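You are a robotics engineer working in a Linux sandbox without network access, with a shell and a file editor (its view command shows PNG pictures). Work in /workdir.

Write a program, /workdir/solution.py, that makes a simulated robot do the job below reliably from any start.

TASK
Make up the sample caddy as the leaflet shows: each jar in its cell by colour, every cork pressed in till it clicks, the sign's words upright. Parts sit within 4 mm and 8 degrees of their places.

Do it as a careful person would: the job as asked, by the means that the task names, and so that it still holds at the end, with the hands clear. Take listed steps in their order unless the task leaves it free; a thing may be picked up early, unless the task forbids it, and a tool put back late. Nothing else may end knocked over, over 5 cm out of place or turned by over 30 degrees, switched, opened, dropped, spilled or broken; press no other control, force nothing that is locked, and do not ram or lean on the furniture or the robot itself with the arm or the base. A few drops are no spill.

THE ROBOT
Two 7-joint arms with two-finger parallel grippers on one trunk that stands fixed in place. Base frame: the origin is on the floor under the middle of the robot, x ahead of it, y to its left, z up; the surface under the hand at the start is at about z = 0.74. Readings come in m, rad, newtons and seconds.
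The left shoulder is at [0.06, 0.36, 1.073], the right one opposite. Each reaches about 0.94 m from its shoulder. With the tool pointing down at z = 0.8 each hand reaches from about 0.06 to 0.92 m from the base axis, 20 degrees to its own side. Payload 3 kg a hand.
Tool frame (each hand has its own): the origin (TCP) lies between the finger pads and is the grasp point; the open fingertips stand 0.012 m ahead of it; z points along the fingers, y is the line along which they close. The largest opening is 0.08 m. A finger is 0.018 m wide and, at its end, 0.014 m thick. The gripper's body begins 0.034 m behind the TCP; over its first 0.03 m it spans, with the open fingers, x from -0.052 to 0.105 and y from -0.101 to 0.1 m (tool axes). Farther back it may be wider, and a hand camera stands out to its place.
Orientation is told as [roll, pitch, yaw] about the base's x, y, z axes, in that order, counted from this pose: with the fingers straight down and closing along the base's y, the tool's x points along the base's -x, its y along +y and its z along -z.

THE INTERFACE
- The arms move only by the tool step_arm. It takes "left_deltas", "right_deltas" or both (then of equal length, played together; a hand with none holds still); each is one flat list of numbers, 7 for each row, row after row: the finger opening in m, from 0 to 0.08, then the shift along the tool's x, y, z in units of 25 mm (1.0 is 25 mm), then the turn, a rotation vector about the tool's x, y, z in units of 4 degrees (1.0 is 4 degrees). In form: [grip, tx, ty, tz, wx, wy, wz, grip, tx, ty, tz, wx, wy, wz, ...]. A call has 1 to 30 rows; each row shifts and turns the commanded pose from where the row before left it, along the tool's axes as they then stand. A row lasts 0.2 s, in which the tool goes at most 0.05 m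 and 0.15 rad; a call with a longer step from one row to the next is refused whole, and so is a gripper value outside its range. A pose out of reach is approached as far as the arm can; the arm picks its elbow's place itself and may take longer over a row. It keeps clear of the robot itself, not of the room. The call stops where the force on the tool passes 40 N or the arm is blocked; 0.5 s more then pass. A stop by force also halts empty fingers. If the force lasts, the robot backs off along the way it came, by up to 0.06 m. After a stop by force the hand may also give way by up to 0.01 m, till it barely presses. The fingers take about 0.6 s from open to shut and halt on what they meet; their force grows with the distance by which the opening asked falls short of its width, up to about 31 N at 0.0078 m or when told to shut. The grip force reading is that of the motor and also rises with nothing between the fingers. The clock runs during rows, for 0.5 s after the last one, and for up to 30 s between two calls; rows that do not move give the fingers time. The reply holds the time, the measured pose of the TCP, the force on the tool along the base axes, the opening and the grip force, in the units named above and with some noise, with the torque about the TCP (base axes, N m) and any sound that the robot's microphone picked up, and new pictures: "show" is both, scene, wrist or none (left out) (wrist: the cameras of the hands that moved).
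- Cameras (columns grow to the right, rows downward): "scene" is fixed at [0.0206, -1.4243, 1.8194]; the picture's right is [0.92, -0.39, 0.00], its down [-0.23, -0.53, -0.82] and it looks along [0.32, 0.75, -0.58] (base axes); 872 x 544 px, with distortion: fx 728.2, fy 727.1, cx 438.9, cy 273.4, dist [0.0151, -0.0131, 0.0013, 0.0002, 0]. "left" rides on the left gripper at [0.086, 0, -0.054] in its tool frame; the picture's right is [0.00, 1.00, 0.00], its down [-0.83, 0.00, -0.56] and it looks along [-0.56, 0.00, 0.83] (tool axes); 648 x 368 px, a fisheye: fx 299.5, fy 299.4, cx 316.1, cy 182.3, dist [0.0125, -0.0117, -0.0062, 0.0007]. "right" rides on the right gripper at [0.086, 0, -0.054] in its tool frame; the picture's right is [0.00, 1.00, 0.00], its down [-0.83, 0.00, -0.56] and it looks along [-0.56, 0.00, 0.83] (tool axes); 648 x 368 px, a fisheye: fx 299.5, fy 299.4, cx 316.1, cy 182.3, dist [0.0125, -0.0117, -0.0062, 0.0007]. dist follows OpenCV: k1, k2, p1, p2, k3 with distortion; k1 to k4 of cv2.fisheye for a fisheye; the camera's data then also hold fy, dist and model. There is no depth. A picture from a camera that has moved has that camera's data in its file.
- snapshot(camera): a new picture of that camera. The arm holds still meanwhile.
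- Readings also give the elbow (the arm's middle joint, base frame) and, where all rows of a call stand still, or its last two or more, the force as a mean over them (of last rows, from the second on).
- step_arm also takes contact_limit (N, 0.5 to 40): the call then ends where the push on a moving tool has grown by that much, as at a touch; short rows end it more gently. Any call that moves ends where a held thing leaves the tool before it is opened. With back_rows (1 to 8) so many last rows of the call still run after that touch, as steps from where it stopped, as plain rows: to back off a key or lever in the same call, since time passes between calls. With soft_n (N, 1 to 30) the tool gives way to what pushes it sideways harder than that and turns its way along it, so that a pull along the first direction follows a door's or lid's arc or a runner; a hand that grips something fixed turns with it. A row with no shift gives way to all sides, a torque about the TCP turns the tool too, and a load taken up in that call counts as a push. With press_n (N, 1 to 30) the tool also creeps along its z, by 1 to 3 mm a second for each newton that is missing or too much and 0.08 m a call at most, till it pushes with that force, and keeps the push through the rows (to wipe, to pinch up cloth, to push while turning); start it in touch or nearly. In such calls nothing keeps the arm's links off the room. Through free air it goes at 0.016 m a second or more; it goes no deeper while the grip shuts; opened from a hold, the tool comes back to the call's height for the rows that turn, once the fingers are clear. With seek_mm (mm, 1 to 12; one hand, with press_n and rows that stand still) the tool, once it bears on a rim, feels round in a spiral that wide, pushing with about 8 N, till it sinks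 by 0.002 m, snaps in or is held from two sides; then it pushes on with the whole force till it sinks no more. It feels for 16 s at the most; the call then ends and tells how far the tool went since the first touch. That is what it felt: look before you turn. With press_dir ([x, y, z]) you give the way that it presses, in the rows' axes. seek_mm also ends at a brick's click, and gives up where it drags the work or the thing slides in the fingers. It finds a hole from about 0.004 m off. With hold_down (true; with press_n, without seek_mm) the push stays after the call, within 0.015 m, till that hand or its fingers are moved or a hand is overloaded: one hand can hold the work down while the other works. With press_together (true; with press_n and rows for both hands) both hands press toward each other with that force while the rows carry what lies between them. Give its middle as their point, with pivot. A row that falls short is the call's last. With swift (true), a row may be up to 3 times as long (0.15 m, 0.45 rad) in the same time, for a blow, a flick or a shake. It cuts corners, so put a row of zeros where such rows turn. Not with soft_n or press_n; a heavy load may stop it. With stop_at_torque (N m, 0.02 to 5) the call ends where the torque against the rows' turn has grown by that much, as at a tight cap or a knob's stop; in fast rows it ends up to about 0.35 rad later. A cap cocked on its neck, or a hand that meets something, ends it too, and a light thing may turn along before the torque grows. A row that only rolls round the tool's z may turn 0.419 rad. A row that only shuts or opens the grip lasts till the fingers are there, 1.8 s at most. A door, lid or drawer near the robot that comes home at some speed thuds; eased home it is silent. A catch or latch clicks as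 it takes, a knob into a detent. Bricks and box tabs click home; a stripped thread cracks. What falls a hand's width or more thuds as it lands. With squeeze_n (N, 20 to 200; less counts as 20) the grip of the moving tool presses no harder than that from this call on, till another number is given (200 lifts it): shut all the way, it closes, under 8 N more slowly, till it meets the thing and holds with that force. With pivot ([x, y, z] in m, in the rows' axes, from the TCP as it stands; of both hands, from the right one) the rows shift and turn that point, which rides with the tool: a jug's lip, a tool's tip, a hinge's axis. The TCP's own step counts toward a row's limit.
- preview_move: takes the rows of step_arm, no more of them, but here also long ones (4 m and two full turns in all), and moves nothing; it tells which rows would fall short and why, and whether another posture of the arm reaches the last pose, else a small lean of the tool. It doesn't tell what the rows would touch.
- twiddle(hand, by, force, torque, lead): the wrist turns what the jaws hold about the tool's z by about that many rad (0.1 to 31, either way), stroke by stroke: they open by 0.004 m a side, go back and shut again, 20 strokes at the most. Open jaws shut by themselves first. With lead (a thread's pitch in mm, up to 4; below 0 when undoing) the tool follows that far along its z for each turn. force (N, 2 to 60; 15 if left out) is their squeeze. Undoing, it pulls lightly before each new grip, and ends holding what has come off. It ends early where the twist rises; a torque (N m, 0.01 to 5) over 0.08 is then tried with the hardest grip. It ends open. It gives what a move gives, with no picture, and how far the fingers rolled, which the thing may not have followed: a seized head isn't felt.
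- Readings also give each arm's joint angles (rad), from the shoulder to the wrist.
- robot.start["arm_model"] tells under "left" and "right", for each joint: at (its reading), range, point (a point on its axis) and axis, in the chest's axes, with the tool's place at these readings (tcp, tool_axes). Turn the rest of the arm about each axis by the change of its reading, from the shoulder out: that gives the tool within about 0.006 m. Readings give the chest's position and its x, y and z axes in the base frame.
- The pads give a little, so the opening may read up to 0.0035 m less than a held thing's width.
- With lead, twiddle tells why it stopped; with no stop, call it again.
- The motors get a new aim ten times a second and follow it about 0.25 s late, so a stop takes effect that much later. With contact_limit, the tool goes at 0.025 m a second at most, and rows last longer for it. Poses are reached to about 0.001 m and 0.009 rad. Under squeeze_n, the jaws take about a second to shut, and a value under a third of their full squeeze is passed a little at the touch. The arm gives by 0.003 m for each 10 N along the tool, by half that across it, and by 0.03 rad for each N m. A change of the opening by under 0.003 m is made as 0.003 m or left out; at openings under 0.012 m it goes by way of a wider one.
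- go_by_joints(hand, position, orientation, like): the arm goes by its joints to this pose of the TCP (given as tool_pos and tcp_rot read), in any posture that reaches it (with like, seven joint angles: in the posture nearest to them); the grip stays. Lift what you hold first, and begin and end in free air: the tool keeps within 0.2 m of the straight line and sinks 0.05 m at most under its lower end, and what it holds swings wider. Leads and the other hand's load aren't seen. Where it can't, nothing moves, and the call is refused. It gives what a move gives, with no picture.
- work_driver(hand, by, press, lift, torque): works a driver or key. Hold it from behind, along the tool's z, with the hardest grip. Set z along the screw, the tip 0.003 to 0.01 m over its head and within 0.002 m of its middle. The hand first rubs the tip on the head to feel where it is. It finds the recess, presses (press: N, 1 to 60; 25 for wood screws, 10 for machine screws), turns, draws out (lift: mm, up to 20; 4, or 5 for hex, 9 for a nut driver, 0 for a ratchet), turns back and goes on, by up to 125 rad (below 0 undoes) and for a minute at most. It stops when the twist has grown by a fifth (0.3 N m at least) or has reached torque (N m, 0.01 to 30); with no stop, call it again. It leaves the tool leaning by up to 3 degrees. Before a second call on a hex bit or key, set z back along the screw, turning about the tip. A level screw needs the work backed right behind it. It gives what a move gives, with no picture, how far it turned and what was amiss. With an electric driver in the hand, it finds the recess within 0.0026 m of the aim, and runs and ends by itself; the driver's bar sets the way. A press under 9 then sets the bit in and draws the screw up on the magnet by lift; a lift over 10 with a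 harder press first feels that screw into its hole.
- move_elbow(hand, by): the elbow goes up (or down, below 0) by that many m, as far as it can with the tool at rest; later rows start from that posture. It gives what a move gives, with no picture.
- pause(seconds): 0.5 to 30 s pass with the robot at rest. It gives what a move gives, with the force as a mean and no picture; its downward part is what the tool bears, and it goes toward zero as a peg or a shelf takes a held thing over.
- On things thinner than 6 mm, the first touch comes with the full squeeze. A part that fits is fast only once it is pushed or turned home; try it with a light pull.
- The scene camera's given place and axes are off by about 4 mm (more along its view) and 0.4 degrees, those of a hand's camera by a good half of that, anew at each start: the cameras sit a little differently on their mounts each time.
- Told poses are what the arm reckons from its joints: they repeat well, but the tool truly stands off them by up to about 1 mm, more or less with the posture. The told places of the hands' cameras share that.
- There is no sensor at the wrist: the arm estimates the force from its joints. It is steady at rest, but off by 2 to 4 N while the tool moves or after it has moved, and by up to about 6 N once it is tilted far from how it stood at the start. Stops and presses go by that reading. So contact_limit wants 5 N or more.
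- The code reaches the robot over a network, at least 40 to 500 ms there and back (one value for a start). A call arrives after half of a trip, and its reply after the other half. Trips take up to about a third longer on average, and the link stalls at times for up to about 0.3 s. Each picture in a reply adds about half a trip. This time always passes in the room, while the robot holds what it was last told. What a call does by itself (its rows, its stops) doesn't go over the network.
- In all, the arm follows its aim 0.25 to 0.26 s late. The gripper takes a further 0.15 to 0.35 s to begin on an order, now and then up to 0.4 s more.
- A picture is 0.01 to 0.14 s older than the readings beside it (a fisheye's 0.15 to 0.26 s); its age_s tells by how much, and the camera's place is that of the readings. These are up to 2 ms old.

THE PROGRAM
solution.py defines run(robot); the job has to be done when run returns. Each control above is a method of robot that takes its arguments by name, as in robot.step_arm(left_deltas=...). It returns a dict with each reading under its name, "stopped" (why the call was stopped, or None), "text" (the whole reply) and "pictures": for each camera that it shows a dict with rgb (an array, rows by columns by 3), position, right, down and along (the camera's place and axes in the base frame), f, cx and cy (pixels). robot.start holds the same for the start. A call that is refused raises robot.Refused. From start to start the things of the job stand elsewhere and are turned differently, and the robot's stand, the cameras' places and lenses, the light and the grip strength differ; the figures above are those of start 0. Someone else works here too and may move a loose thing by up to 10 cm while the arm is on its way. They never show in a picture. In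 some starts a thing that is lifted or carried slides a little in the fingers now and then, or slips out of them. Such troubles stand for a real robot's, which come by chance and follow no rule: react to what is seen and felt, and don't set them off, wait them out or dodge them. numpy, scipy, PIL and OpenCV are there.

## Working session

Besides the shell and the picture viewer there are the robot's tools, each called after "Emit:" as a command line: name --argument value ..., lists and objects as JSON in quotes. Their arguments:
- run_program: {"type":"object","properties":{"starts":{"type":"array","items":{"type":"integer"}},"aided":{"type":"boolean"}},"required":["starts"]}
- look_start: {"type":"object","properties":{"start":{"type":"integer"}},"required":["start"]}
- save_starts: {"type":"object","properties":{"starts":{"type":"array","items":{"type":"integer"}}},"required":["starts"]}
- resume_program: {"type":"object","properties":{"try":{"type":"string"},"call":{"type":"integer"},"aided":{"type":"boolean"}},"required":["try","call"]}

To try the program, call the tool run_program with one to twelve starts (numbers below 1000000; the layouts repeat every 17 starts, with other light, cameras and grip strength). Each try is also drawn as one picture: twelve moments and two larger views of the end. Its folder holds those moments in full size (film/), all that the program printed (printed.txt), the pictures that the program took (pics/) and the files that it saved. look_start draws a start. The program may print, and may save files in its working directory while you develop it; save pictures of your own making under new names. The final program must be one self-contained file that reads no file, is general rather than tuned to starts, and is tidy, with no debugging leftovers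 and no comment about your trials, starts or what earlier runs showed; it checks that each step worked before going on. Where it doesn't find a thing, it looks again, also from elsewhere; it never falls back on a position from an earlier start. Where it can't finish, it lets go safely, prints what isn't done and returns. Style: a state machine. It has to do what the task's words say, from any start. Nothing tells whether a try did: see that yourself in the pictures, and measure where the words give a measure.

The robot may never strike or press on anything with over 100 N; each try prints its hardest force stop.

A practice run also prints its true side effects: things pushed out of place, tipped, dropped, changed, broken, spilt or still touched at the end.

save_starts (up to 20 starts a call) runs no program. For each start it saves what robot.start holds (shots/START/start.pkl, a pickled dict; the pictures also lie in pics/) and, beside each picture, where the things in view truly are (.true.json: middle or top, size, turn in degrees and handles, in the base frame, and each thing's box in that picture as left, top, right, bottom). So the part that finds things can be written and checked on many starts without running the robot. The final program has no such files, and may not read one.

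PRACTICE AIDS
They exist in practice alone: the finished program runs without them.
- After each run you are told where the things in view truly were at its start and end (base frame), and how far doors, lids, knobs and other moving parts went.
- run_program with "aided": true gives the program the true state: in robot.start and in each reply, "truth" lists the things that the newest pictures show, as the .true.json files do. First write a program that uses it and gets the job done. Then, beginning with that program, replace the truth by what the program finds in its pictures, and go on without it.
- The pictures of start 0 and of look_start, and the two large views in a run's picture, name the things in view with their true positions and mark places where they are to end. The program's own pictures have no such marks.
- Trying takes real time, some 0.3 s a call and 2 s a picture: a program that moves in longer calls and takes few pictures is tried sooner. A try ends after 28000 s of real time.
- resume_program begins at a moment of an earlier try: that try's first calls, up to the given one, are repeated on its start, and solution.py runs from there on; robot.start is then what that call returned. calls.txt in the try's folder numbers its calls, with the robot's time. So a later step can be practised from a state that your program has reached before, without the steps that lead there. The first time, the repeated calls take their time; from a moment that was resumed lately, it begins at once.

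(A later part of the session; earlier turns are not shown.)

```bash
cd /workdir; cat src/h_scene.py; sed -n 1,200p src/i_worker.py
```

```text
# ------------------------------------------------------------------ what stands where

class Stage(enum.Enum):
    LOOSE = enum.auto()
    PUT_IN = enum.auto()
    PRESSED = enum.auto()
    DONE = enum.auto()


class Part(Thing):
    """A thing that goes into the caddy: its seat there, and how far above it it first meets a rim."""

    def __init__(self, name, shape, seat, entry, colour=None, in_rack=None):
        super().__init__(name, shape)
        self.seat, self.entry, self.colour, self.in_rack = seat, entry, colour, in_rack
        self.stage = Stage.LOOSE
        self.searches = self.hard_grips = self.set_downs = self.insertions = self.presses = 0


def cell(colour):
    column, row = CELLS[colour]
    x, y = CAVITY_MIDDLE
    return shift(x + (1 - column) * CELL_PITCH, y + (0.5 - row) * CELL_PITCH, CADDY_FLOOR)


class Scene:
    """What is known of the table, and the looks that keep it true."""

    def __init__(self):
        self.caddy, self.rack, self.leaflet = Thing("caddy", CADDY), Thing("rack", RACK), Thing("leaflet", LEAFLET)
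        middle = shift(*CAVITY_MIDDLE, CADDY_FLOOR)
        self.dividers = [Part("long divider", LONG_DIVIDER, middle, 0.030, in_rack=shift(0, -0.045, 0))]
        for name, side, y in (("first", -1, -0.135), ("second", 1, -0.09)):
            seat = middle @ shift(side * CELL_PITCH / 2, 0, 0) @ turn(Z, -90)
            self.dividers.append(Part(f"{name} short divider", SHORT_DIVIDER, seat, 0.030, in_rack=shift(0, y, 0)))
        self.jars = {colour: Part(f"{colour} jar", JAR, cell(colour), 0.040, colour) for colour in CELLS}
        self.corks = [Part(f"cork of the {colour} jar", CORK, cell(colour) @ ON_JAR, 0.009, colour) for colour in CELLS]
        self.spoon = Part("spoon", SPOON, shift(*SPOON_HOLE, CADDY_FLOOR), 0.030, in_rack=shift(0.15, -0.05, 0))
        self.sign = Part("sign", SIGN, shift(*SLOT_MIDDLE, CADDY_FLOOR), 0.030, in_rack=np.eye(4))
        self.parts = [*self.dividers, *self.jars.values(), *self.corks, self.spoon, self.sign]
        self.loose_corks, self.room, self.boards = [], [], []
        self.area, self.overview = None, []
        self.empty_spots = []

    def bodies(self, *leaving_out):
        """All things of known place, as (shape, pose) pairs."""
        things = [self.caddy, self.rack, self.leaflet, *self.parts, *self.loose_corks]
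        return [thing.body for thing in things if thing.sure and thing not in leaving_out]

    def near(self, thing):
        """The bodies that could hide a thing."""
        return [(shape, pose) for shape, pose in self.bodies(thing)
                if shape.distance(apply(inverse(pose), thing.centre[None]))[0] < thing.shape.radius + 0.06]

    def ground_under(self, spot, margin):
        """The heights at which something may stand at a spot."""
        inside = -min(JAR_BOARD.distance(apply(inverse(pose), [(*spot[:2], TABLE + 0.004)]))[0]
                      for pose in self.boards + [self.rack.pose])
        return [BOARD] if inside > 0.0039 else [TABLE, BOARD] if inside > -margin else [TABLE]

    def on_rack(self, thing):
        return JAR_BOARD.distance(apply(inverse(self.rack.pose), [(*thing.centre[:2], TABLE + 0.004)]))[0] < 0

    def set_caddy(self, pose):
        for part in self.parts:
            if part.stage is not Stage.LOOSE:
                part.pose = pose @ inverse(self.caddy.pose) @ part.pose
        self.caddy.seen_at(pose)

    def set_rack(self, pose):
        self.rack.seen_at(pose)
        for part in self.parts:
            if part.in_rack is not None:
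                part.seen_at(pose @ part.in_rack)

    def see_caddy(self, views):
        score, pose = settle(CADDY, self.caddy.pose, views, 0.008, (-2, 0, 2), self.near(self.caddy))
        if score < 0.45:
            raise self.caddy.missed("is not where it was")
        self.set_caddy(pose)

    def see_rack(self, views):
        score, pose = settle(RACK, self.rack.pose, views, 0.012, (-3, 0, 3), self.near(self.rack))
        if score < 0.4:
            raise self.rack.missed("is not where it was")
        self.set_rack(pose)

    def see_leaflet(self, views):
        others = self.bodies(self.leaflet)
        if self.leaflet.sure:
            score, pose = settle(LEAFLET, self.leaflet.pose, views, 0.012, others=others)
        else:
            score, pose = find_leaflet(views, self.area, origin(self.rack.pose)[0] + 0.015, others)
        if score > 0.5:
            self.leaflet.seen_at(pose)

    def see_jar(self, jar, views):
        score, pose = find_jar(jar.colour, views, self.area)
        if score > ROUND_MATCH:
            jar.seen_at(pose)

    def see_corks(self, views):
        """Adds the corks that the pictures show to the loose ones; one is doubted where a hand has found none."""
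        def doubted(score, pose):
            return score - 0.08 * sum(np.linalg.norm(apply(pose, CORK.centre) - spot) < 0.02 for spot in self.empty_spots)

        found = distinct((doubted(*cork), cork[1]) for cork in find_corks(views, self.area, self.bodies()))
        self.loose_corks += [Thing("cork", CORK, pose) for score, pose in found if score > ROUND_MATCH]

    def see_round(self, thing, views):
        """Measures a loose jar or cork; tells whether it stands plainly upright."""
        shape, others, foot = thing.shape, self.near(thing), lowest([thing.body])
        grounds = self.ground_under(thing.centre, 0.03) + [foot] * bool(foot > BOARD + 0.004)
        score, pose = find_round(shape, thing.centre, views, 0.016, others, grounds)
        if (score < ROUND_MATCH or gap((shape, pose), others) < -0.006
                or colour_share(shape, pose, views, thing.colour if shape is JAR else "tan") < 0.2):
            self.empty_spots.append(thing.centre)
            raise thing.missed("is not where it was")
        centre = apply(pose, shape.centre)
        standing = best(settle(shape, shift(*centre[:2], height), views, 0.006, others=others)
                        for height in self.ground_under(centre, 0.008))
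        upright = angle(pose[:3, 2], Z) < 12 and standing[0] > score - 0.06
        thing.seen_at(standing[1] if upright else pose)
        return upright

    def see_load(self, arm, views):
        """The load's pose as the pictures show it.

        It can slide and swing in the fingers. From one side that is hard to tell, so it is
        believed only on strong evidence, or once the part has failed to go in.
        """
        part, tool, others = arm.load, arm.pose, self.near(arm.load)
        shape, axes = part.shape, tool[:3, :3]

        def refined(poses, offsets, freedom):
            pose = fit(shape, search(shape, poses, views, offsets, others)[1], views, np.array(freedom), axes, others)
            return match(shape, pose, views, others=others)[0], pose

        two_sides = len(views) > 1
        along = 0.003 if shape in DIVIDERS else 0.0002 if shape in (CORK, SPOON) else 0.002
        score, pose = refined([tool @ arm.hold], grid((1.5 * along, 0.002, 0), 0.001) @ axes.T,
                              (along, 0.001, 0.0006, 0.3, 0.3, 0.3))
        if shape not in DIVIDERS and (part.insertions or shape is not SPOON):
            middle = tool @ shift(0, (inverse(tool) @ pose - arm.hold)[1, 3], 0)
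            slides = (grid((0.010, 0, 0.012), 0.001) @ axes.T if two_sides else
                      np.outer(np.arange(-8 if part.insertions else 0, 14), -0.001 * Z))
            slid = refined([middle @ turn(Y, swing) @ arm.hold for swing in sorted(range(-24, 25, 2), key=abs)],
                           slides, (along, 0.001, 0.001, 0.3, 1, 0.3))
            if slid[0] > score + (0.06 if two_sides or part.insertions else 0.22):
                return slid[1]
        return pose


# ------------------------------------------------------------------ skills

class Worker:
    """The moves, looks and grips that the job is made of."""

    def __init__(self, robot):
        self.rig, self.scene = Rig(robot), Scene()
        self.left, self.right = self.rig.arms
        self.rack_grips = 0

    # ---- moving about

    def fixtures(self, *leaving_out):
        """All that a hand could run into, but for the other hand."""
        return self.scene.room + [(JAR_BOARD, pose) for pose in self.scene.boards] + self.scene.bodies(*leaving_out)

    def obstacles(self, arm):
        return self.fixtures(arm.load) + [self.rig.other(arm).hand]

    def arch(self, arm, target, floors):
        """A route up, across and down, no higher than the things in between ask for."""
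        obstacles = self.obstacles(arm)
        for floor in floors:
            tops = [moved(pose, Z * max(0, floor - lowest(arm.bodies(pose)))) for pose in (arm.aim, target)]
            room = [min(gap(body, obstacles) for body in arm.bodies(pose)) for pose in tops[:1] + arm.way(tops, 0.02)]
            if min(room) >= min(0.02, room[0] - 0.002, room[-1] - 0.002):
                break
        return tops + [target]

    def route(self, arm, target):
        """A free route to a pose; the elbow is first swung round if that eases the way."""
        obstacles = self.obstacles(arm)
        route = self.arch(arm, target, (0.80, 0.845, 0.89, 0.925))
        strain = arm.strain(route, obstacles)
        if strain > 0.2:
            high = self.arch(arm, target, (0.89, 0.925))
            eased, swivel = min((arm.strain(high, obstacles, each) + 0.05 * abs(each), each) for each in SWIVELS)
            if eased < strain - 0.15:
                arm.go(high[0])
                arm.swivel_to(swivel)
                route, strain = high[1:], eased
        if strain > 1:
            raise Trouble(f"the {arm.side} arm has no free way")
        return route

    def fly(self, arm, target, look=False):
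        return arm.go(*self.route(arm, target), look=look)

    def park(self, arm):
        spot = tool_pose((0.47, 0.41 * arm.outward - 0.04, 1.02), -60 * arm.outward)
        if np.linalg.norm(origin(arm.aim) - origin(spot)) > 0.03:
            self.fly(arm, spot)

    def make_room(self, arm):
        self.park(self.rig.other(arm))

    # ---- looking

    def viewpoint(self, arm, point, yaws, distance, steeps=(27, 40, 52, 10, -10)):
        """A free pose within reach from which the arm's camera has the point well in view, or None."""
        obstacles, blockers = self.obstacles(arm), [self.rig.other(arm).hand]
        around = point + grid((0.04, 0.04, 0), 0.02)
        for farther, steep, yaw, aside in itertools.product((0, 0.04, 0.08, 0.13, 0.2), steeps, yaws, (0, 25, -25)):
            pose = looking_at(point, yaw, distance + farther, steep)
            eye = frame(origin(pose @ arm.camera_in_tool))
            pose = eye @ turn(Z, aside) @ inverse(eye) @ pose
            if (arm.reaches(pose) and arm.stretch(pose) < 0.70 and origin(pose)[2] < 1.09
                    and arm.imagined_view(pose, blockers).shows(around).mean() > 0.75
                    and min(gap(body, obstacles) for body in arm.bodies(pose)) > 0.03 and arm.fits(pose, obstacles)):
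                return pose
        return None

    def look_at(self, arm, point, yaws=(0, 30, -30), distance=0.2):
        """A look at a point, toward one of the given headings or else toward any."""
        for headings in (yaws, range(0, 360, 30)):
            pose = self.viewpoint(arm, point, headings, distance)
            if pose is not None:
                return self.fly(arm, pose, look=True)
        raise Trouble(f"the {arm.side} hand finds no place to look from")

    def look_about(self, arm, point, distance=0.27):
        """Two looks at a point from different sides."""
        toward = heading(point - arm.shoulder)
        return [view for side in (-1, 1)
                for view in self.look_at(arm, point, [toward + side * off for off in (40, 25, 10, 70)], distance)]

    def look_over(self, manner):
        """Both cameras sweep the table, in one of several manners."""
        near, far, height, yaw, lean = SWEEPS[manner % len(SWEEPS)]
        views = []
        for x, y in ((near, 0.12), (far, 0.12), (far, 0.40), (near, 0.40)):
            targets = {self.left: tool_pose((x, y, height), yaw, lean, 180 + yaw),
                       self.right: tool_pose((x, y - 0.54, height), yaw, lean, 180 + yaw)}
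            views += self.rig.travel({arm: self.route(arm, pose) for arm, pose in targets.items()}, look=True)
        return views

    def look_over_side(self, arm, manner):
        """One camera sweeps its own side and the middle, from lower down."""
        near, far, height, yaw, lean = SWEEPS[manner % len(SWEEPS)]
        arm.opening = 0.08
        return [view for x, y in ((near, 0.02), (far, 0.02), (far + 0.04, 0.36), (near, 0.36))
                for view in self.fly(arm, tool_pose((x, y * arm.outward, height - 0.04), yaw, lean, 180 + yaw), True)]

    def watch(self, arm, part):
        """A look from the idle hand, if it is free to, at a part over the caddy; tied to the caddy's place."""
        watcher, caddy = self.rig.other(arm), self.scene.caddy
        normal = heading(part.pose[:3, 1])
        yaws = [yaw for yaw in (normal + off for off in (-45, 45, 135, -135, -30, 30, -60, 60))
                if math.sin(math.radians(yaw)) * watcher.outward < 0]
        yaws.sort(key=lambda yaw: math.cos(math.radians(yaw)) < 0)
        pose = None if watcher.load else self.viewpoint(watcher, apply(part.pose, (0, 0, 0.01)), yaws, 0.22, (52, 40))
        if pose is None:
            return []
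        view, = self.fly(watcher, pose, look=True)
        others = self.scene.near(caddy)
        seen = settle(CADDY, caddy.pose, [view], 0.005, others=others)[1]
        seen = fit(CADDY, seen, [view], np.array([0.001] * 3 + [0.1] * 3), others=others)
        view.camera = caddy.pose @ inverse(seen) @ view.camera
        return [view]

    # ---- taking

    def can_grasp(self, arm, grasp, opening, thing, least=0.002):
        obstacles = self.fixtures(thing, arm.load)
        return (arm.reaches(grasp, backed(grasp), moved(grasp, 0.04 * Z))
                and all(gap(arm.bodies(backed(grasp, back), opening)[0], obstacles) > least for back in (0, 0.02, 0.05))
                and arm.fits(grasp, obstacles))

    def close_on(self, arm, thing, grasp, widths):
        """Goes from nearby onto the grasp and shuts the fingers."""
        opening = arm.opening
        arm.go(backed(grasp, 0.03))
        there = arm.creep(grasp)
        if there:
            arm.jaws(0.0)
        if not there or not widths[0] < arm.width < widths[1]:
            arm.jaws(opening)
            arm.go(backed(arm.aim))
            raise thing.missed("did not come between the fingers")
        hold = inverse(arm.pose) @ thing.pose
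        arm.take(thing, centred_hold(thing.shape, hold) if isinstance(thing, Part) else hold)

    def take_from_rack(self, thing, grip, widths):
        arm, scene = self.right, self.scene
        arm.opening = 0.032
        scene.see_rack(self.look_at(arm, origin(thing.pose @ grip)))
        scene.see_rack(self.fly(arm, backed(thing.pose @ grip), look=True))
        self.close_on(arm, thing, thing.pose @ grip, widths)

    def draw_out(self, arm, height):
        arm.load.in_rack = None
        if not arm.creep(moved(arm.aim, height * Z), 15):
            raise Trouble(f"the {arm.load.name} does not come free")

    def slide_rack(self, spots):
        """Slides the rack from spot to spot, by its front divider if that is in it, or else by a rail."""
        arm, scene, rack = self.right, self.scene, self.scene.rack
        self.free(arm)
        if scene.dividers[1].in_rack is not None:
            self.take_from_rack(scene.dividers[1], face_grip((0, 0, 0.033), 180), PLATE_WIDTHS)
        else:
            holds = [face_grip((x, y, 0.0135), 180) for x in (0, 0.05, -0.05) for y in (-0.135, -0.09)]
            holds = [grip for grip in holds if self.can_grasp(arm, rack.pose @ grip, 0.032, rack)] or holds
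            self.rack_grips += 1
            self.take_from_rack(rack, holds[(self.rack_grips - 1) % len(holds)], (0.012, 0.022))
            self.rack_grips -= 1
        arm.take(rack, inverse(arm.pose) @ rack.pose)
        slid = all(arm.creep(moved(arm.aim, (spot - origin(rack.pose)) * (1, 1, 0)), 20) for spot in spots)
        scene.set_rack(levelled(rack.pose, BOARD))
        arm.release(0.032)
        scene.see_rack(arm.go(backed(arm.aim), look=True))
        if not slid or np.linalg.norm(origin(rack.pose) - spots[-1]) > 0.015:
            raise Trouble("the rack does not slide")

    def way_for_rack(self, arm, thing):
        """Spots along which the rack can slide, so that a hand gets at a thing that lies on it or by it; or None."""
        scene, start = self.scene, self.scene.rack.pose
        aboard = scene.on_rack(thing)
        others = [(JAR_BOARD, pose) for pose in scene.boards]
        others += [each.body for each in (scene.caddy, scene.leaflet, *scene.jars.values(), *scene.loose_corks, thing)
                   if each.sure and not scene.on_rack(each)]
        least = [min(0.003, gap(scene.rack.body, [other]) - 0.001) for other in others]
        shifts = [(x, y) for x in (0, -0.04, -0.05, -0.07, -0.10, -0.14) for y in np.arange(-4, 5) * 0.04]
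        shifts.sort(key=lambda each: math.hypot(each[0] + 0.08 * aboard, each[1]))
        try:
            scene.set_rack(moved(start, -Z))
            grip, opening = (None, None) if aboard else self.any_grip(arm, thing)
            for x, y in (each for each in shifts if (each[0] if aboard else any(each) and grip is not None)):
                trail = [origin(start) + y * Y, origin(start) + (x, y, 0)]
                swept = [placed(start, spot) for leg in zip([origin(start)] + trail, trail) for spot in np.linspace(*leg, 6)]
                scene.set_rack(swept[-1])
                if (apply(swept[-1], RACK.skin)[:, 1].min() > scene.area[2] - 0.03
                        and all(gap((RACK, pose), [other]) > room for pose in swept for other, room in zip(others, least))
                        and (aboard or self.can_grasp(arm, thing.pose @ grip, opening, thing, 0.005))):
                    return trail
        finally:
            scene.set_rack(start)
        return None

    def any_grip(self, arm, thing):
```

```bash
cd /workdir; sed -n 200,410p src/i_worker.py
```

```text
    def any_grip(self, arm, thing):
        return self.round_grip(arm, thing) or self.cramped_grip(arm, thing) or (None, None)

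    def round_grip(self, arm, thing, must_stand=False):
        """The plainest (grip, opening) that takes a jar or a cork, or None; at best one that can stand it up."""
        shape, pose = thing.body
        grips = [grip for grip in round_grips(shape, pose) if arm.stretch(pose @ grip) < 0.705 and arm.reaches(pose @ grip)]
        if angle(pose[:3, 2], Z) < 40:
            usual = -45 * arm.outward
            grips.sort(key=lambda grip: angle(grip[:3, 2], -Z) + 0.04 * abs(wrapped(heading(-(pose @ grip)[:3, 0]) - usual)))
        standing = [grip for grip in grips if can_stand(shape, grip)]
        for group, least in itertools.product([standing] + [grips] * (not must_stand), (0.005, 0.002)):
            for grip in group:
                if self.can_grasp(arm, pose @ grip, width_in(shape, grip) + 0.016, thing, least):
                    return grip, width_in(shape, grip) + 0.016
        return None

    def cramped_grip(self, arm, thing):
        """A (grip, opening) for a thing that is far off or hemmed in: the likeliest grips of each kind are bent to fit."""
        (shape, pose), obstacles = thing.body, self.fixtures(thing)

        def cost(changes, plain):
            grip = bent_grip(plain, changes)
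            room = gap(arm.bodies(pose @ grip, width_in(shape, grip) + 0.009)[0], obstacles)
            return (0.0005 * changes @ changes - min(room, 0.007) + 200 * max(0, arm.stretch(pose @ grip) - 0.708) ** 2
                    + 0.0005 * max(0, abs(arm.wrist_turn(pose @ grip)) - 140))

        kinds = collections.defaultdict(list)
        for plain, tip, skew in itertools.product(round_grips(shape, pose), (0.7, -0.7), (0.7, -0.7)):
            changes = np.array([tip, 0, skew, 0, 1])
            if arm.stretch(pose @ bent_grip(plain, changes)) < 0.725:
                kinds[by_its_ends(plain), arm.wrist_turn(pose @ plain) > 0].append((changes, plain))
        trials = [trial for kind in kinds.values() for trial in sorted(kind, key=lambda trial: cost(*trial))[:3]]
        trials = [(minimize(cost, changes, (plain,), "Powell", bounds=[(-1, 1)] * 5,
                            options=dict(xtol=0.1, ftol=0.02, maxfev=160)).x, plain) for changes, plain in trials]
        for changes, plain in sorted(trials, key=lambda trial: cost(*trial)):
            grip = bent_grip(plain, changes)
            if self.can_grasp(arm, pose @ grip, width_in(shape, grip) + 0.009, thing):
                return grip, width_in(shape, grip) + 0.009
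        return None

    def take_round(self, arm, thing):
        """Measures a jar or a cork from close by, if need be from two sides, and takes it."""
        views = []
        for _ in range(4):
            grip, opening = self.any_grip(arm, thing)
            if grip is None:
                break
            before, arm.opening = thing.pose, 0.08
            views = views[-1:] + self.fly(arm, backed(thing.pose @ grip), look=True)
            if not self.scene.see_round(thing, views) and len(views) < 2:
                toward = heading(-arm.aim[:3, 0])
                views += self.look_at(arm, thing.centre, [toward + off for off in (60, -60, 40, -40, 20, -20, 0)], 0.17)
                self.scene.see_round(thing, views)
                continue
            thing.pose = spun_like(thing.pose, before)
            if (angle(thing.pose[:3, 2], before[:3, 2]) < 12
                    and self.can_grasp(arm, thing.pose @ grip, opening, thing, 0.0)):
                arm.opening = opening
                self.close_on(arm, thing, thing.pose @ grip, (0.017, opening - 0.006))
                return
        raise thing.missed("offers no grip")

    def pass_sign(self, taker):
        """Hands the sign over; it stays in whichever hand is idle until its turn comes."""
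        giver, sign = self.rig.other(taker), self.scene.sign
        self.park(taker)
        self.fly(giver, shift(0.46, 0, 0.90) @ turn(Z, -90) @ inverse(giver.hold))
        taker.opening = 0.03
        views = self.look_at(taker, sign.centre, [-yaw * taker.outward for yaw in (45, 30, 60)])
        poses = [giver.pose @ turn(Y, swing) @ giver.hold for swing in range(-20, 21, 2)]
        pose = search(SIGN, poses, views, grid((0.002, 0.012, 0.012), 0.002))[1]
        pose = fit(SIGN, pose, views, np.array([0.002, 0.003, 0.003, 2, 0.3, 0.3]))
        if match(SIGN, pose, views)[0] < 0.35:
            raise Trouble("the sign is not seen in the hand")
        giver.take(sign, inverse(giver.pose) @ pose)
        grasp = pose @ sign_grip(taker.outward)
        taker.go(backed(grasp, 0.1))
        self.close_on(taker, sign, grasp, PLATE_WIDTHS)
        giver.release(0.03)
        giver.go(backed(giver.aim))

    def free(self, arm):
        """Makes an arm ready for work."""
        if arm.load is self.scene.sign:
            self.pass_sign(self.rig.other(arm))
        self.make_room(arm)

    # ---- putting

    def set_down(self, arm):
        """Sets the load down on a free spot: upright or nearly so if the hand can get it there, or else lying."""
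        scene, thing = self.scene, arm.load
        spots = free_spots(scene.overview, (0.32, 0.66, -0.55, 0.55), (0.035, 0.035), (0.45, 0.27 * arm.outward))
        for shape, pose in scene.bodies(thing):
            spots = spots[shape.distance(apply(inverse(pose), spots)) > 0.06]
        obstacles = self.obstacles(arm)
        for tilt, spot in itertools.product(STANDING_TILTS + (90, 105, 120), spots[::25][:5]):
            tool = setting_pose(thing.shape, arm.hold, tilt)
            for pose in sorted((frame(spot) @ turn(Z, yaw) @ tool for yaw in range(0, 360, 30)), key=arm.effort):
                if (arm.reaches(pose, backed(pose)) and gap(arm.bodies(pose, arm.width + 0.012)[0], obstacles) > 0.003
                        and arm.fits(pose, obstacles) and (tilt < 45 or self.can_right(arm, pose @ arm.hold))):
                    self.fly(arm, moved(pose, 0.015 * Z))
                    arm.creep(moved(pose, -0.001 * Z), 6)
                    arm.release(arm.width + 0.012)
                    arm.go(backed(arm.aim, 0.07))
                    thing.seen_at(frame(spot) if tilt < 45 else thing.pose)
                    return
        raise Trouble(f"there is no place to set the {thing.name} down")

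    def can_right(self, arm, pose):
        """Whether the load, if it is round and laid down like this, can then be taken so as to stand it up."""
        shape = arm.load.shape
        return (shape not in (JAR, CORK) or angle(pose[:3, 2], Z) > 100
                or self.round_grip(arm, Thing(arm.load.name, shape, pose), must_stand=True) is not None)

    def seat_of(self, arm, part):
        """The part's seat in the caddy, or None; a round part is turned so that the hand has the most room."""
        if part.shape not in (JAR, CORK):
            return part.seat
        if angle(arm.hold[:3, 2], -Z) > 25:
            return None
        obstacles = self.fixtures(part, self.scene.jars[part.colour])
        options = []
        for spin in range(0, 360, 15):
            seat = part.seat @ turn(Z, spin)
            tool = self.scene.caddy.pose @ seat @ inverse(arm.hold)
            if arm.reaches(tool, moved(tool, 0.06 * Z)):
                room = gap(arm.bodies(tool, arm.width + 0.008)[0], obstacles)
                if room > -0.001:
                    options.append((0.0003 * arm.effort(tool) - min(room, 0.003), spin, seat, tool))
        return next((seat for _, _, seat, tool in sorted(options) if arm.fits(tool, obstacles)), None)

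    def square_up(self, arm, part):
        """Presses a divider on the caddy's rim, which rights it if it has swung in the fingers and shows how it is held."""
        x, y = CAVITY_MIDDLE
        spot = (x, CAVITY_Y[1] + 0.008) if part.shape is LONG_DIVIDER else (CAVITY_X[1] + 0.012, y)
        on_rim = self.scene.caddy.pose @ placed(part.seat, (*spot, CADDY_TOP)) @ inverse(arm.hold)
        self.scene.see_caddy(self.fly(arm, moved(on_rim, 0.03 * Z), look=True))
        arm.creep(moved(on_rim, -0.006 * Z), 8)
        arm.press(12, rows=8)
        arm.take(part, inverse(arm.pose) @ levelled(part.pose, TABLE + CADDY_TOP))

    def hover(self, arm, part, seat):
        """Holds the part over its seat, measures it and the caddy, and gives the tool's pose with the part home."""
        scene = self.scene
        views = self.fly(arm, scene.caddy.pose @ shift(0, 0, part.entry + 0.03) @ seat @ inverse(arm.hold), look=True)
        scene.see_caddy(views)
        if part is scene.sign:
            views += self.watch(arm, part)
        arm.take(part, inverse(arm.pose) @ scene.see_load(arm, views))
        return scene.caddy.pose @ seat @ inverse(arm.hold)

    def line_up(self, arm, pose):
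        """Comes down to just over a pose, in steps that each make up for the last one's miss."""
        for above in (0.015, 0.010, 0.006):
            arm.steer(moved(pose, above * Z))

    def start_in_slot(self, arm, part, home):
        """Starts a plate in its slot: one corner first, then along to the slot's end, then level."""
        end = np.sign(origin(inverse(arm.hold))[0]) * part.shape.length / 2
        on_rim = moved(home, part.entry * Z) @ arm.hold

        def tool(along, aside, depth, tilt):
            corner = shift(end + np.sign(end) * along, aside, -depth)
            return on_rim @ corner @ turn(Y, np.sign(end) * tilt) @ shift(-end, 0, 0) @ inverse(arm.hold)

        self.line_up(arm, tool(-0.004, 0, 0, 5))
        for aside in np.array([0, 6, -6, 12, -12, 3, -3, 9, -9, 18, -18, 15, -15]) / 1e4:
            arm.steer(tool(-0.004, aside, -0.002, 5))
            if arm.creep(moved(arm.aim, -0.008 * Z), 6, 0.0012):
                break
            arm.go(moved(arm.aim, origin(tool(-0.004, aside, -0.005, 5)) - origin(arm.pose)))
        else:
            raise Trouble(f"the {part.name} does not find its slot")
        found = inverse(tool(-0.004, aside, 0.006, 5)) @ arm.aim
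        for tilt in (5, 2.5, 0):
            arm.creep(tool(0.0012, aside, 0.006, tilt) @ found, 12, 0.002)

    def sink(self, arm, part, home):
        """Lowers the held part toward its seat, and feels for the way in if it stops short."""
        def height():
            return origin(arm.pose)[2] - origin(home)[2]

        deepest, enough = DEPTHS[part.shape]
        arm.creep(moved(arm.aim, Z * (deepest - height())), 6)
        if part.shape in DIVIDERS and height() > part.entry + 0.003:
            raise Trouble(f"the {part.name} has slid in the fingers")
        if height() > enough:
            arm.press(9, seek_mm=2 if part.shape in DIVIDERS else 3)
        if height() > enough:
            raise Trouble(f"the {part.name} does not go in")

    def tamp(self, arm, part, force):
        """Presses on a part's top with shut fingers; gives the top's height over its due one."""
        def on_top():
            top = apply(self.scene.caddy.pose @ part.seat, (0, 0, part.shape.height))
            return tool_pose(top + FINGERTIPS * Z, heading(-arm.aim[:3, 0]))

        self.scene.see_caddy(self.fly(arm, moved(on_top(), Z * 0.035), look=True))
        over = on_top()
        arm.jaws(0.0)
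        arm.creep(moved(over, Z * -0.003), 6)
        arm.press(force, rows=8)
        if part.shape is CORK and not self.rig.clicked:
            arm.creep(moved(arm.aim, Z * -0.006), 10)
        height = origin(arm.pose)[2] - origin(over)[2]
        arm.go(moved(arm.aim, Z * 0.05))
        return height
```

```bash
cd /workdir; cat src/j_job.py
```

```text
# ------------------------------------------------------------------ the job

class State(enum.Enum):
    """Each state is run by the method of Job that bears its name."""
    SURVEY = enum.auto()
    BRING_CADDY = enum.auto()
    CALIBRATE = enum.auto()
    FETCH_RACK = enum.auto()
    LIFT_SIGN = enum.auto()
    CHOOSE = enum.auto()
    FIND = enum.auto()
    PICK_CORK = enum.auto()
    MAKE_WAY = enum.auto()
    TAKE = enum.auto()
    STAND_UP = enum.auto()
    INSERT = enum.auto()
    PRESS = enum.auto()
    CHECK = enum.auto()
    RETURN_RACK = enum.auto()
    RECOVER = enum.auto()
    GIVE_UP = enum.auto()
    FINISH = enum.auto()
    END = enum.auto()


class Job(Worker):
    WORK_SPOT = (0.40, 0.02)
    RACK_WITHIN = 0.845
    PATIENCE = 10
    TIME_LIMIT = 3000

    def __init__(self, robot):
        super().__init__(robot)
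        self.part, self.arm = None, self.right
        self.rack_trail, self.surveys = [], 0
        self.resume, self.troubles, self.given_up = None, collections.Counter(), set()

    def run(self):
        state = State.SURVEY
        while state is not State.END:
            try:
                state = getattr(self, state.name.lower())()
            except Trouble as trouble:
                state = self.after(trouble, state)

    def after(self, trouble, state):
        """The state that follows a trouble."""
        if state in (State.SURVEY, State.BRING_CADDY, State.CALIBRATE):
            self.resume = State.SURVEY
        elif state in (State.FETCH_RACK, State.LIFT_SIGN, State.RETURN_RACK):
            self.resume = state
        elif state is not State.RECOVER:
            self.resume = State.CHOOSE
        self.troubles[self.resume, self.part] += 1
        if self.troubles[self.resume, self.part] <= self.PATIENCE:
            return State.RECOVER
        print(f"Giving up: {trouble}.")
        return State.GIVE_UP if self.resume is State.CHOOSE and state is not State.GIVE_UP else State.FINISH

    def holder(self, thing):
        return next((arm for arm in self.rig.arms if arm.load is thing), None)

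    def idle_arm(self, point):
        """Of the hands that are empty, the one whose shoulder is nearest to a point."""
        return min(self.rig.arms, key=lambda arm: (arm.load is not None, np.linalg.norm(arm.shoulder - point)))

    def usual_arms(self, thing):
        """Jars stand on the left and all else on the right."""
        return (self.left, self.right) if thing.shape is JAR else (self.right, self.left)

    # ---- making ready

    def survey(self):
        scene = self.scene
        scene.overview = views = self.look_over(self.surveys)
        self.surveys += 1
        scene.area = find_table(views)
        if scene.area is None:
            raise Trouble("the table is not seen")
        (rack_score, rack), (board_score, board) = find_boards(views, scene.area)
        caddy_score, caddy = find_caddy(views, scene.area)
        if rack_score < 0.45 or caddy_score < 0.55:
            raise Trouble("the caddy or the rack is not seen")
        scene.set_rack(rack)
        scene.set_caddy(caddy)
        self.rack_trail = [origin(rack)]
        scene.room = [(room_shape(scene.area), np.eye(4))]
        scene.see_leaflet(views)
        scene.boards = [board] if board_score > 0.4 else []
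        for jar in scene.jars.values():
            scene.see_jar(jar, views)
        return State.BRING_CADDY

    def work_place(self):
        """A free place for the caddy near the middle, not close under a shoulder and well away from jars that lie."""
        scene = self.scene
        for room in ((0.08, 0.125), (0.072, 0.108)):
            spots = free_spots(scene.overview, (0.30, 0.56, -0.36, 0.36), room, self.WORK_SPOT)
            if len(spots):
                cost = np.linalg.norm(spots[:, :2] - self.WORK_SPOT, axis=1)
                for arm in self.rig.arms:
                    cost += 3 * np.maximum(0, 0.39 - np.linalg.norm((spots - arm.shoulder)[:, :2], axis=1))
                for jar in scene.jars.values():
                    if jar.sure and angle(jar.pose[:3, 2], Z) > 40:
                        cost += 2 * np.maximum(0, 0.14 - CADDY.distance(apply(turn(Z, 90), jar.centre - spots)))
                return frame(spots[cost.argmin()]) @ turn(Z, -90)
        raise Trouble("there is no room for the caddy")

    def bring_caddy(self):
        """Sets the caddy down where both hands reach it, with the sign's slot at the back."""
        scene, caddy = self.scene, self.scene.caddy
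        if (abs(wrapped(heading(caddy.pose[:3, 0]) + 90)) < 10 and origin(caddy.pose)[0] < 0.47
                and abs(origin(caddy.pose)[1]) < 0.15):
            return State.CALIBRATE
        goal = self.work_place()
        options = []
        for arm, wall, flip, tilt in itertools.product(self.rig.arms, (-0.060, 0.0525), (0, 180), (0, 15, -15)):
            grip = face_grip((0.008, wall, CADDY_TOP - 0.008), flip, tilt)
            if arm.reaches(goal @ grip) and self.can_grasp(arm, caddy.pose @ grip, 0.05, caddy):
                options.append((-abs(tilt) - 100 * max(0.68, arm.stretch(caddy.pose @ grip))
                                - 0.01 * abs(arm.wrist_turn(goal @ grip)), (arm, grip)))
        if not options:
            raise Trouble("the caddy offers no grip")
        arm, grip = best(options)[1]
        self.make_room(arm)
        arm.opening = 0.05
        scene.see_caddy(self.fly(arm, backed(caddy.pose @ grip, 0.09), look=True))
        self.close_on(arm, caddy, caddy.pose @ grip, (0.006, 0.028))
        start, end = arm.aim, goal @ inverse(arm.hold)
        across = moved(start, origin(goal) - origin(caddy.pose))
        for height in (0.042, 0.08):
            route = [moved(pose, height * Z) for pose in (start, across, end)]
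            if min(gap((CADDY, pose @ arm.hold), scene.bodies(caddy)) for pose in arm.way(route, 0.02)) > 0.008:
                break
        arm.creep(route[0], 30)
        arm.go(*route[1:], moved(end, 0.012 * Z), step=0.025)
        arm.creep(moved(end, -0.001 * Z), 14)
        arm.release(0.05)
        arm.go(backed(arm.aim))
        scene.set_caddy(goal)
        return State.CALIBRATE

    def calibrate(self):
        """Each camera learns how it sits on its hand, from three looks at the caddy."""
        scene, caddy = self.scene, self.scene.caddy
        for arm in sorted(self.rig.arms, key=lambda each: np.linalg.norm(origin(each.aim) - caddy.centre)):
            self.make_room(arm)
            arm.opening = 0.08
            views = []
            for yaw in (150, 75, -10):
                views += self.fly(arm, looking_at(apply(caddy.pose, (0, 0, CADDY_TOP)), -yaw * arm.outward, 0.17), True)
            rough = settle(CADDY, caddy.pose, views, 0.012, (-3, 0, 3))[1]
            mount, pose = fit_mount(CADDY, rough, views)
            if min(match(CADDY, pose, [view])[0] for view in views) < 0.72:
                raise Trouble("the looks at the caddy disagree")
            arm.mount = mount
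            scene.set_caddy(pose)
        return State.FETCH_RACK

    def fetch_rack(self):
        """Draws the rack near if the sign stands out of reach."""
        spot = origin(self.scene.rack.pose)
        if spot[0] > self.RACK_WITHIN:
            self.slide_rack([np.r_[self.RACK_WITHIN - 0.01, spot[1:]]])
        return State.LIFT_SIGN

    def lift_sign(self):
        """The sign stands in the way of a hand that takes the dividers, so it is picked up early."""
        sign = self.scene.sign
        if sign.in_rack is not None:
            self.make_room(self.right)
            self.take_from_rack(sign, sign_grip(self.right.outward), PLATE_WIDTHS)
            self.draw_out(self.right, 0.035)
        return State.CHOOSE

    # ---- a part's way into the caddy

    def choose(self):
        waiting = (part for part in self.scene.parts if part.stage is not Stage.DONE and part not in self.given_up)
        self.part = part = next(waiting, None)
        if part is None:
            return State.RETURN_RACK
        if self.rig.reply["time_s"] > self.TIME_LIMIT:
            return State.GIVE_UP
        if self.holder(part):
            self.arm = self.holder(part)
            return State.INSERT
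        if part.stage is not Stage.LOOSE:
            return State.PRESS
        if part.sure or part.in_rack is not None:
            return State.TAKE
        return State.PICK_CORK if part.shape is CORK and part.pose is None and self.scene.loose_corks else State.FIND

    def find(self):
        """Looks for the part: first about the place where it was, then over the table, each time from elsewhere."""
        scene, part = self.scene, self.part
        if part.pose is not None:
            spot, part.pose = np.r_[part.centre[:2], TABLE + 0.02], None
            arm = self.idle_arm(spot)
            self.make_room(arm)
            arm.opening = 0.08
            views = self.look_about(arm, spot)
        else:
            arm = self.usual_arms(part)[part.searches % 3 == 2]
            self.free(arm)
            part.searches += 1
            views = self.look_over_side(arm, part.searches - 1)
        if part.shape is JAR:
            scene.see_jar(part, views)
        elif part.shape is CORK:
            scene.see_corks(views)
        if not part.sure and not (part.shape is CORK and scene.loose_corks):
            raise Trouble(f"the {part.name} is not found")
        return State.CHOOSE

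    def pick_cork(self):
        """Any cork fits any jar, so the likeliest one that is plain to grip comes next."""
        corks = self.scene.loose_corks
        cork = next((cork for arm, cork in itertools.product(self.usual_arms(self.part), corks)
                     if self.round_grip(arm, cork)), corks[0])
        corks.remove(cork)
        self.part.seen_at(cork.pose)
        return State.TAKE

    def make_way(self):
        """Gets at a jar or a cork that is far off or hemmed in, if need be by sliding the rack aside."""
        scene, part = self.scene, self.part
        self.arm = arm = min(self.rig.arms, key=lambda each: np.linalg.norm(each.shoulder - part.centre))
        self.free(arm)
        views = self.look_about(arm, part.centre, 0.2)
        scene.see_leaflet(views)
        scene.see_round(part, views)
        part.hard_grips += 1
        in_the_way = not self.round_grip(arm, part) and (
            scene.on_rack(part) or part.hard_grips > 1 or not self.cramped_grip(arm, part))
        if in_the_way and (trail := self.way_for_rack(arm, part)):
            start = origin(scene.rack.pose)
            riders = [thing for thing in (part, *scene.loose_corks) if scene.on_rack(thing)]
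            self.rack_trail += [start, trail[0]]
            self.slide_rack(trail)
            for thing in riders:
                thing.pose = moved(thing.pose, origin(scene.rack.pose) - start)
            self.free(arm)
        self.take_round(arm, part)
        return State.STAND_UP

    def take(self):
        scene, part = self.scene, self.part
        part.insertions = 0
        if part.in_rack is not None:
            self.arm = arm = self.right
            self.free(arm)
            if part is scene.spoon:
                self.take_from_rack(part, face_grip((0, 0, 0.094), 180), (0.002, 0.013))
            else:
                self.take_from_rack(part, face_grip((0, 0, 0.037), 180), PLATE_WIDTHS)
            self.draw_out(arm, 0.035 if part is scene.spoon else 0.02)
        elif part.shape in (JAR, CORK):
            arm = next((each for each in self.usual_arms(part) if self.round_grip(each, part)), None)
            if arm is None:
                return State.MAKE_WAY
            self.arm = arm
            self.free(arm)
            self.take_round(arm, part)
            if angle(part.pose[:3, 2], Z) > 12:
                return State.STAND_UP
        else:
            arm, grasp = self.arm, part.pose @ face_grip((0, 0, part.shape.height - 0.003), 180)
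            arm.opening = 0.02
            self.fly(arm, backed(grasp))
            self.close_on(arm, part, grasp, (0.001, 0.013))
            self.draw_out(arm, 0.035)
        return State.INSERT

    def stand_up(self):
        """A jar or a cork that is held aslant is set down, to be taken anew from above."""
        self.set_down(self.arm)
        self.part.set_downs += 1
        if self.part.set_downs > 3:
            raise Trouble(f"the {self.part.name} does not stand up")
        return State.TAKE

    def insert(self):
        scene, arm, part = self.scene, self.arm, self.part
        self.make_room(arm)
        if part.shape is CORK:
            part.seat = inverse(scene.caddy.pose) @ scene.jars[part.colour].pose @ ON_JAR
        seat = self.seat_of(arm, part)
        if seat is None or (part.shape in (JAR, CORK) and part.insertions > 1):
            return State.STAND_UP
        if part.shape in DIVIDERS and part.insertions:
            self.square_up(arm, part)
        home = self.hover(arm, part, seat)
        part.insertions, part.presses, self.rig.clicked = part.insertions + 1, 0, False
        if part is scene.sign:
            self.start_in_slot(arm, part, home)
        else:
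            self.line_up(arm, moved(home, part.entry * Z))
        self.sink(arm, part, home)
        arm.release(arm.width + 0.01)
        part.stage = Stage.PUT_IN
        arm.go(moved(arm.aim, 0.05 * Z))
        return State.PRESS

    def press(self):
        """Dividers and corks are pressed home; the other parts sink by their weight."""
        part = self.part
        if part.stage is Stage.PUT_IN and part.shape in (*DIVIDERS, CORK):
            part.presses += 1
            height = self.tamp(self.arm, part, 30 if part.shape is CORK else 10 * part.presses)
            part.pose = moved(self.scene.caddy.pose @ part.seat, height * Z)
            if height < -0.004:
                part.stage = Stage.LOOSE
                raise part.missed("is not in its place")
            if height > 0.0025 or (part.shape is CORK and not self.rig.clicked and part.presses < 3):
                part.stage = Stage.PUT_IN if part.presses < 3 else Stage.LOOSE
                raise Trouble(f"the {part.name} is not home")
        part.stage = Stage.PRESSED
        return State.CHECK

    def check(self):
        """Looks whether the part sits in its place."""
        scene, arm, part = self.scene, self.arm, self.part
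        arm.opening = 0.08
        part.pose = scene.caddy.pose @ part.seat
        for yaws in ((-40, -20, 0), (20, 40, 0), (-90, -110, -70)):
            views = self.look_at(arm, part.centre, [yaw * arm.outward for yaw in yaws], 0.17)
            scene.see_caddy(views)
            score, pose = settle(part.shape, part.pose, views, 0.004, others=scene.near(part))
            if score > 0.45:
                part.pose, part.stage = pose, Stage.DONE
                return State.CHOOSE
        part.stage = Stage.LOOSE
        raise part.missed("is not in its place")

    # ---- troubles, and the end

    def recover(self):
        """Gets the hands clear, and looks anew for the caddy or the rack if they have moved."""
        scene = self.scene
        for arm in self.rig.arms:
            if arm.load in (scene.caddy, scene.rack):
                arm.creep(moved(arm.aim, Z * (TABLE - lowest([arm.load.body]) - 0.002)), 14)
                arm.release(0.032)
            if origin(arm.aim)[2] < 0.93:
                arm.creep(moved(arm.aim, 0.05 * Z), 25)
        if self.resume is not State.SURVEY:
            for thing, height, update in ((scene.caddy, TABLE, scene.set_caddy), (scene.rack, BOARD, scene.set_rack)):
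                if not thing.sure:
                    arm = self.idle_arm(thing.centre)
                    self.make_room(arm)
                    score, pose = scan(thing.shape, levelled(thing.pose, height), self.look_about(arm, thing.centre))
                    if score < 0.35:
                        raise Trouble(f"the {thing.name} is not found")
                    update(pose)
        return self.resume

    def give_up(self):
        """Leaves a part out, and a jar's cork with it, and goes on with the rest."""
        self.given_up |= {self.part} | {cork for cork in self.scene.corks if cork.colour == self.part.colour}
        if self.holder(self.part):
            self.set_down(self.holder(self.part))
        return State.CHOOSE

    def return_rack(self):
        if np.linalg.norm(self.rack_trail[0] - origin(self.scene.rack.pose)) > 0.02:
            self.slide_rack(self.rack_trail[::-1])
        return State.FINISH

    def finish(self):
        missing = [part.name for part in self.scene.parts if part.stage is not Stage.DONE]
        if missing:
            print("Not done:", ", ".join(missing))
        for arm in self.rig.arms:
            with contextlib.suppress(Trouble):
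                if arm.load:
                    self.set_down(arm)
                self.park(arm)
        return State.END


def run(robot):
    Job(robot).run()
```

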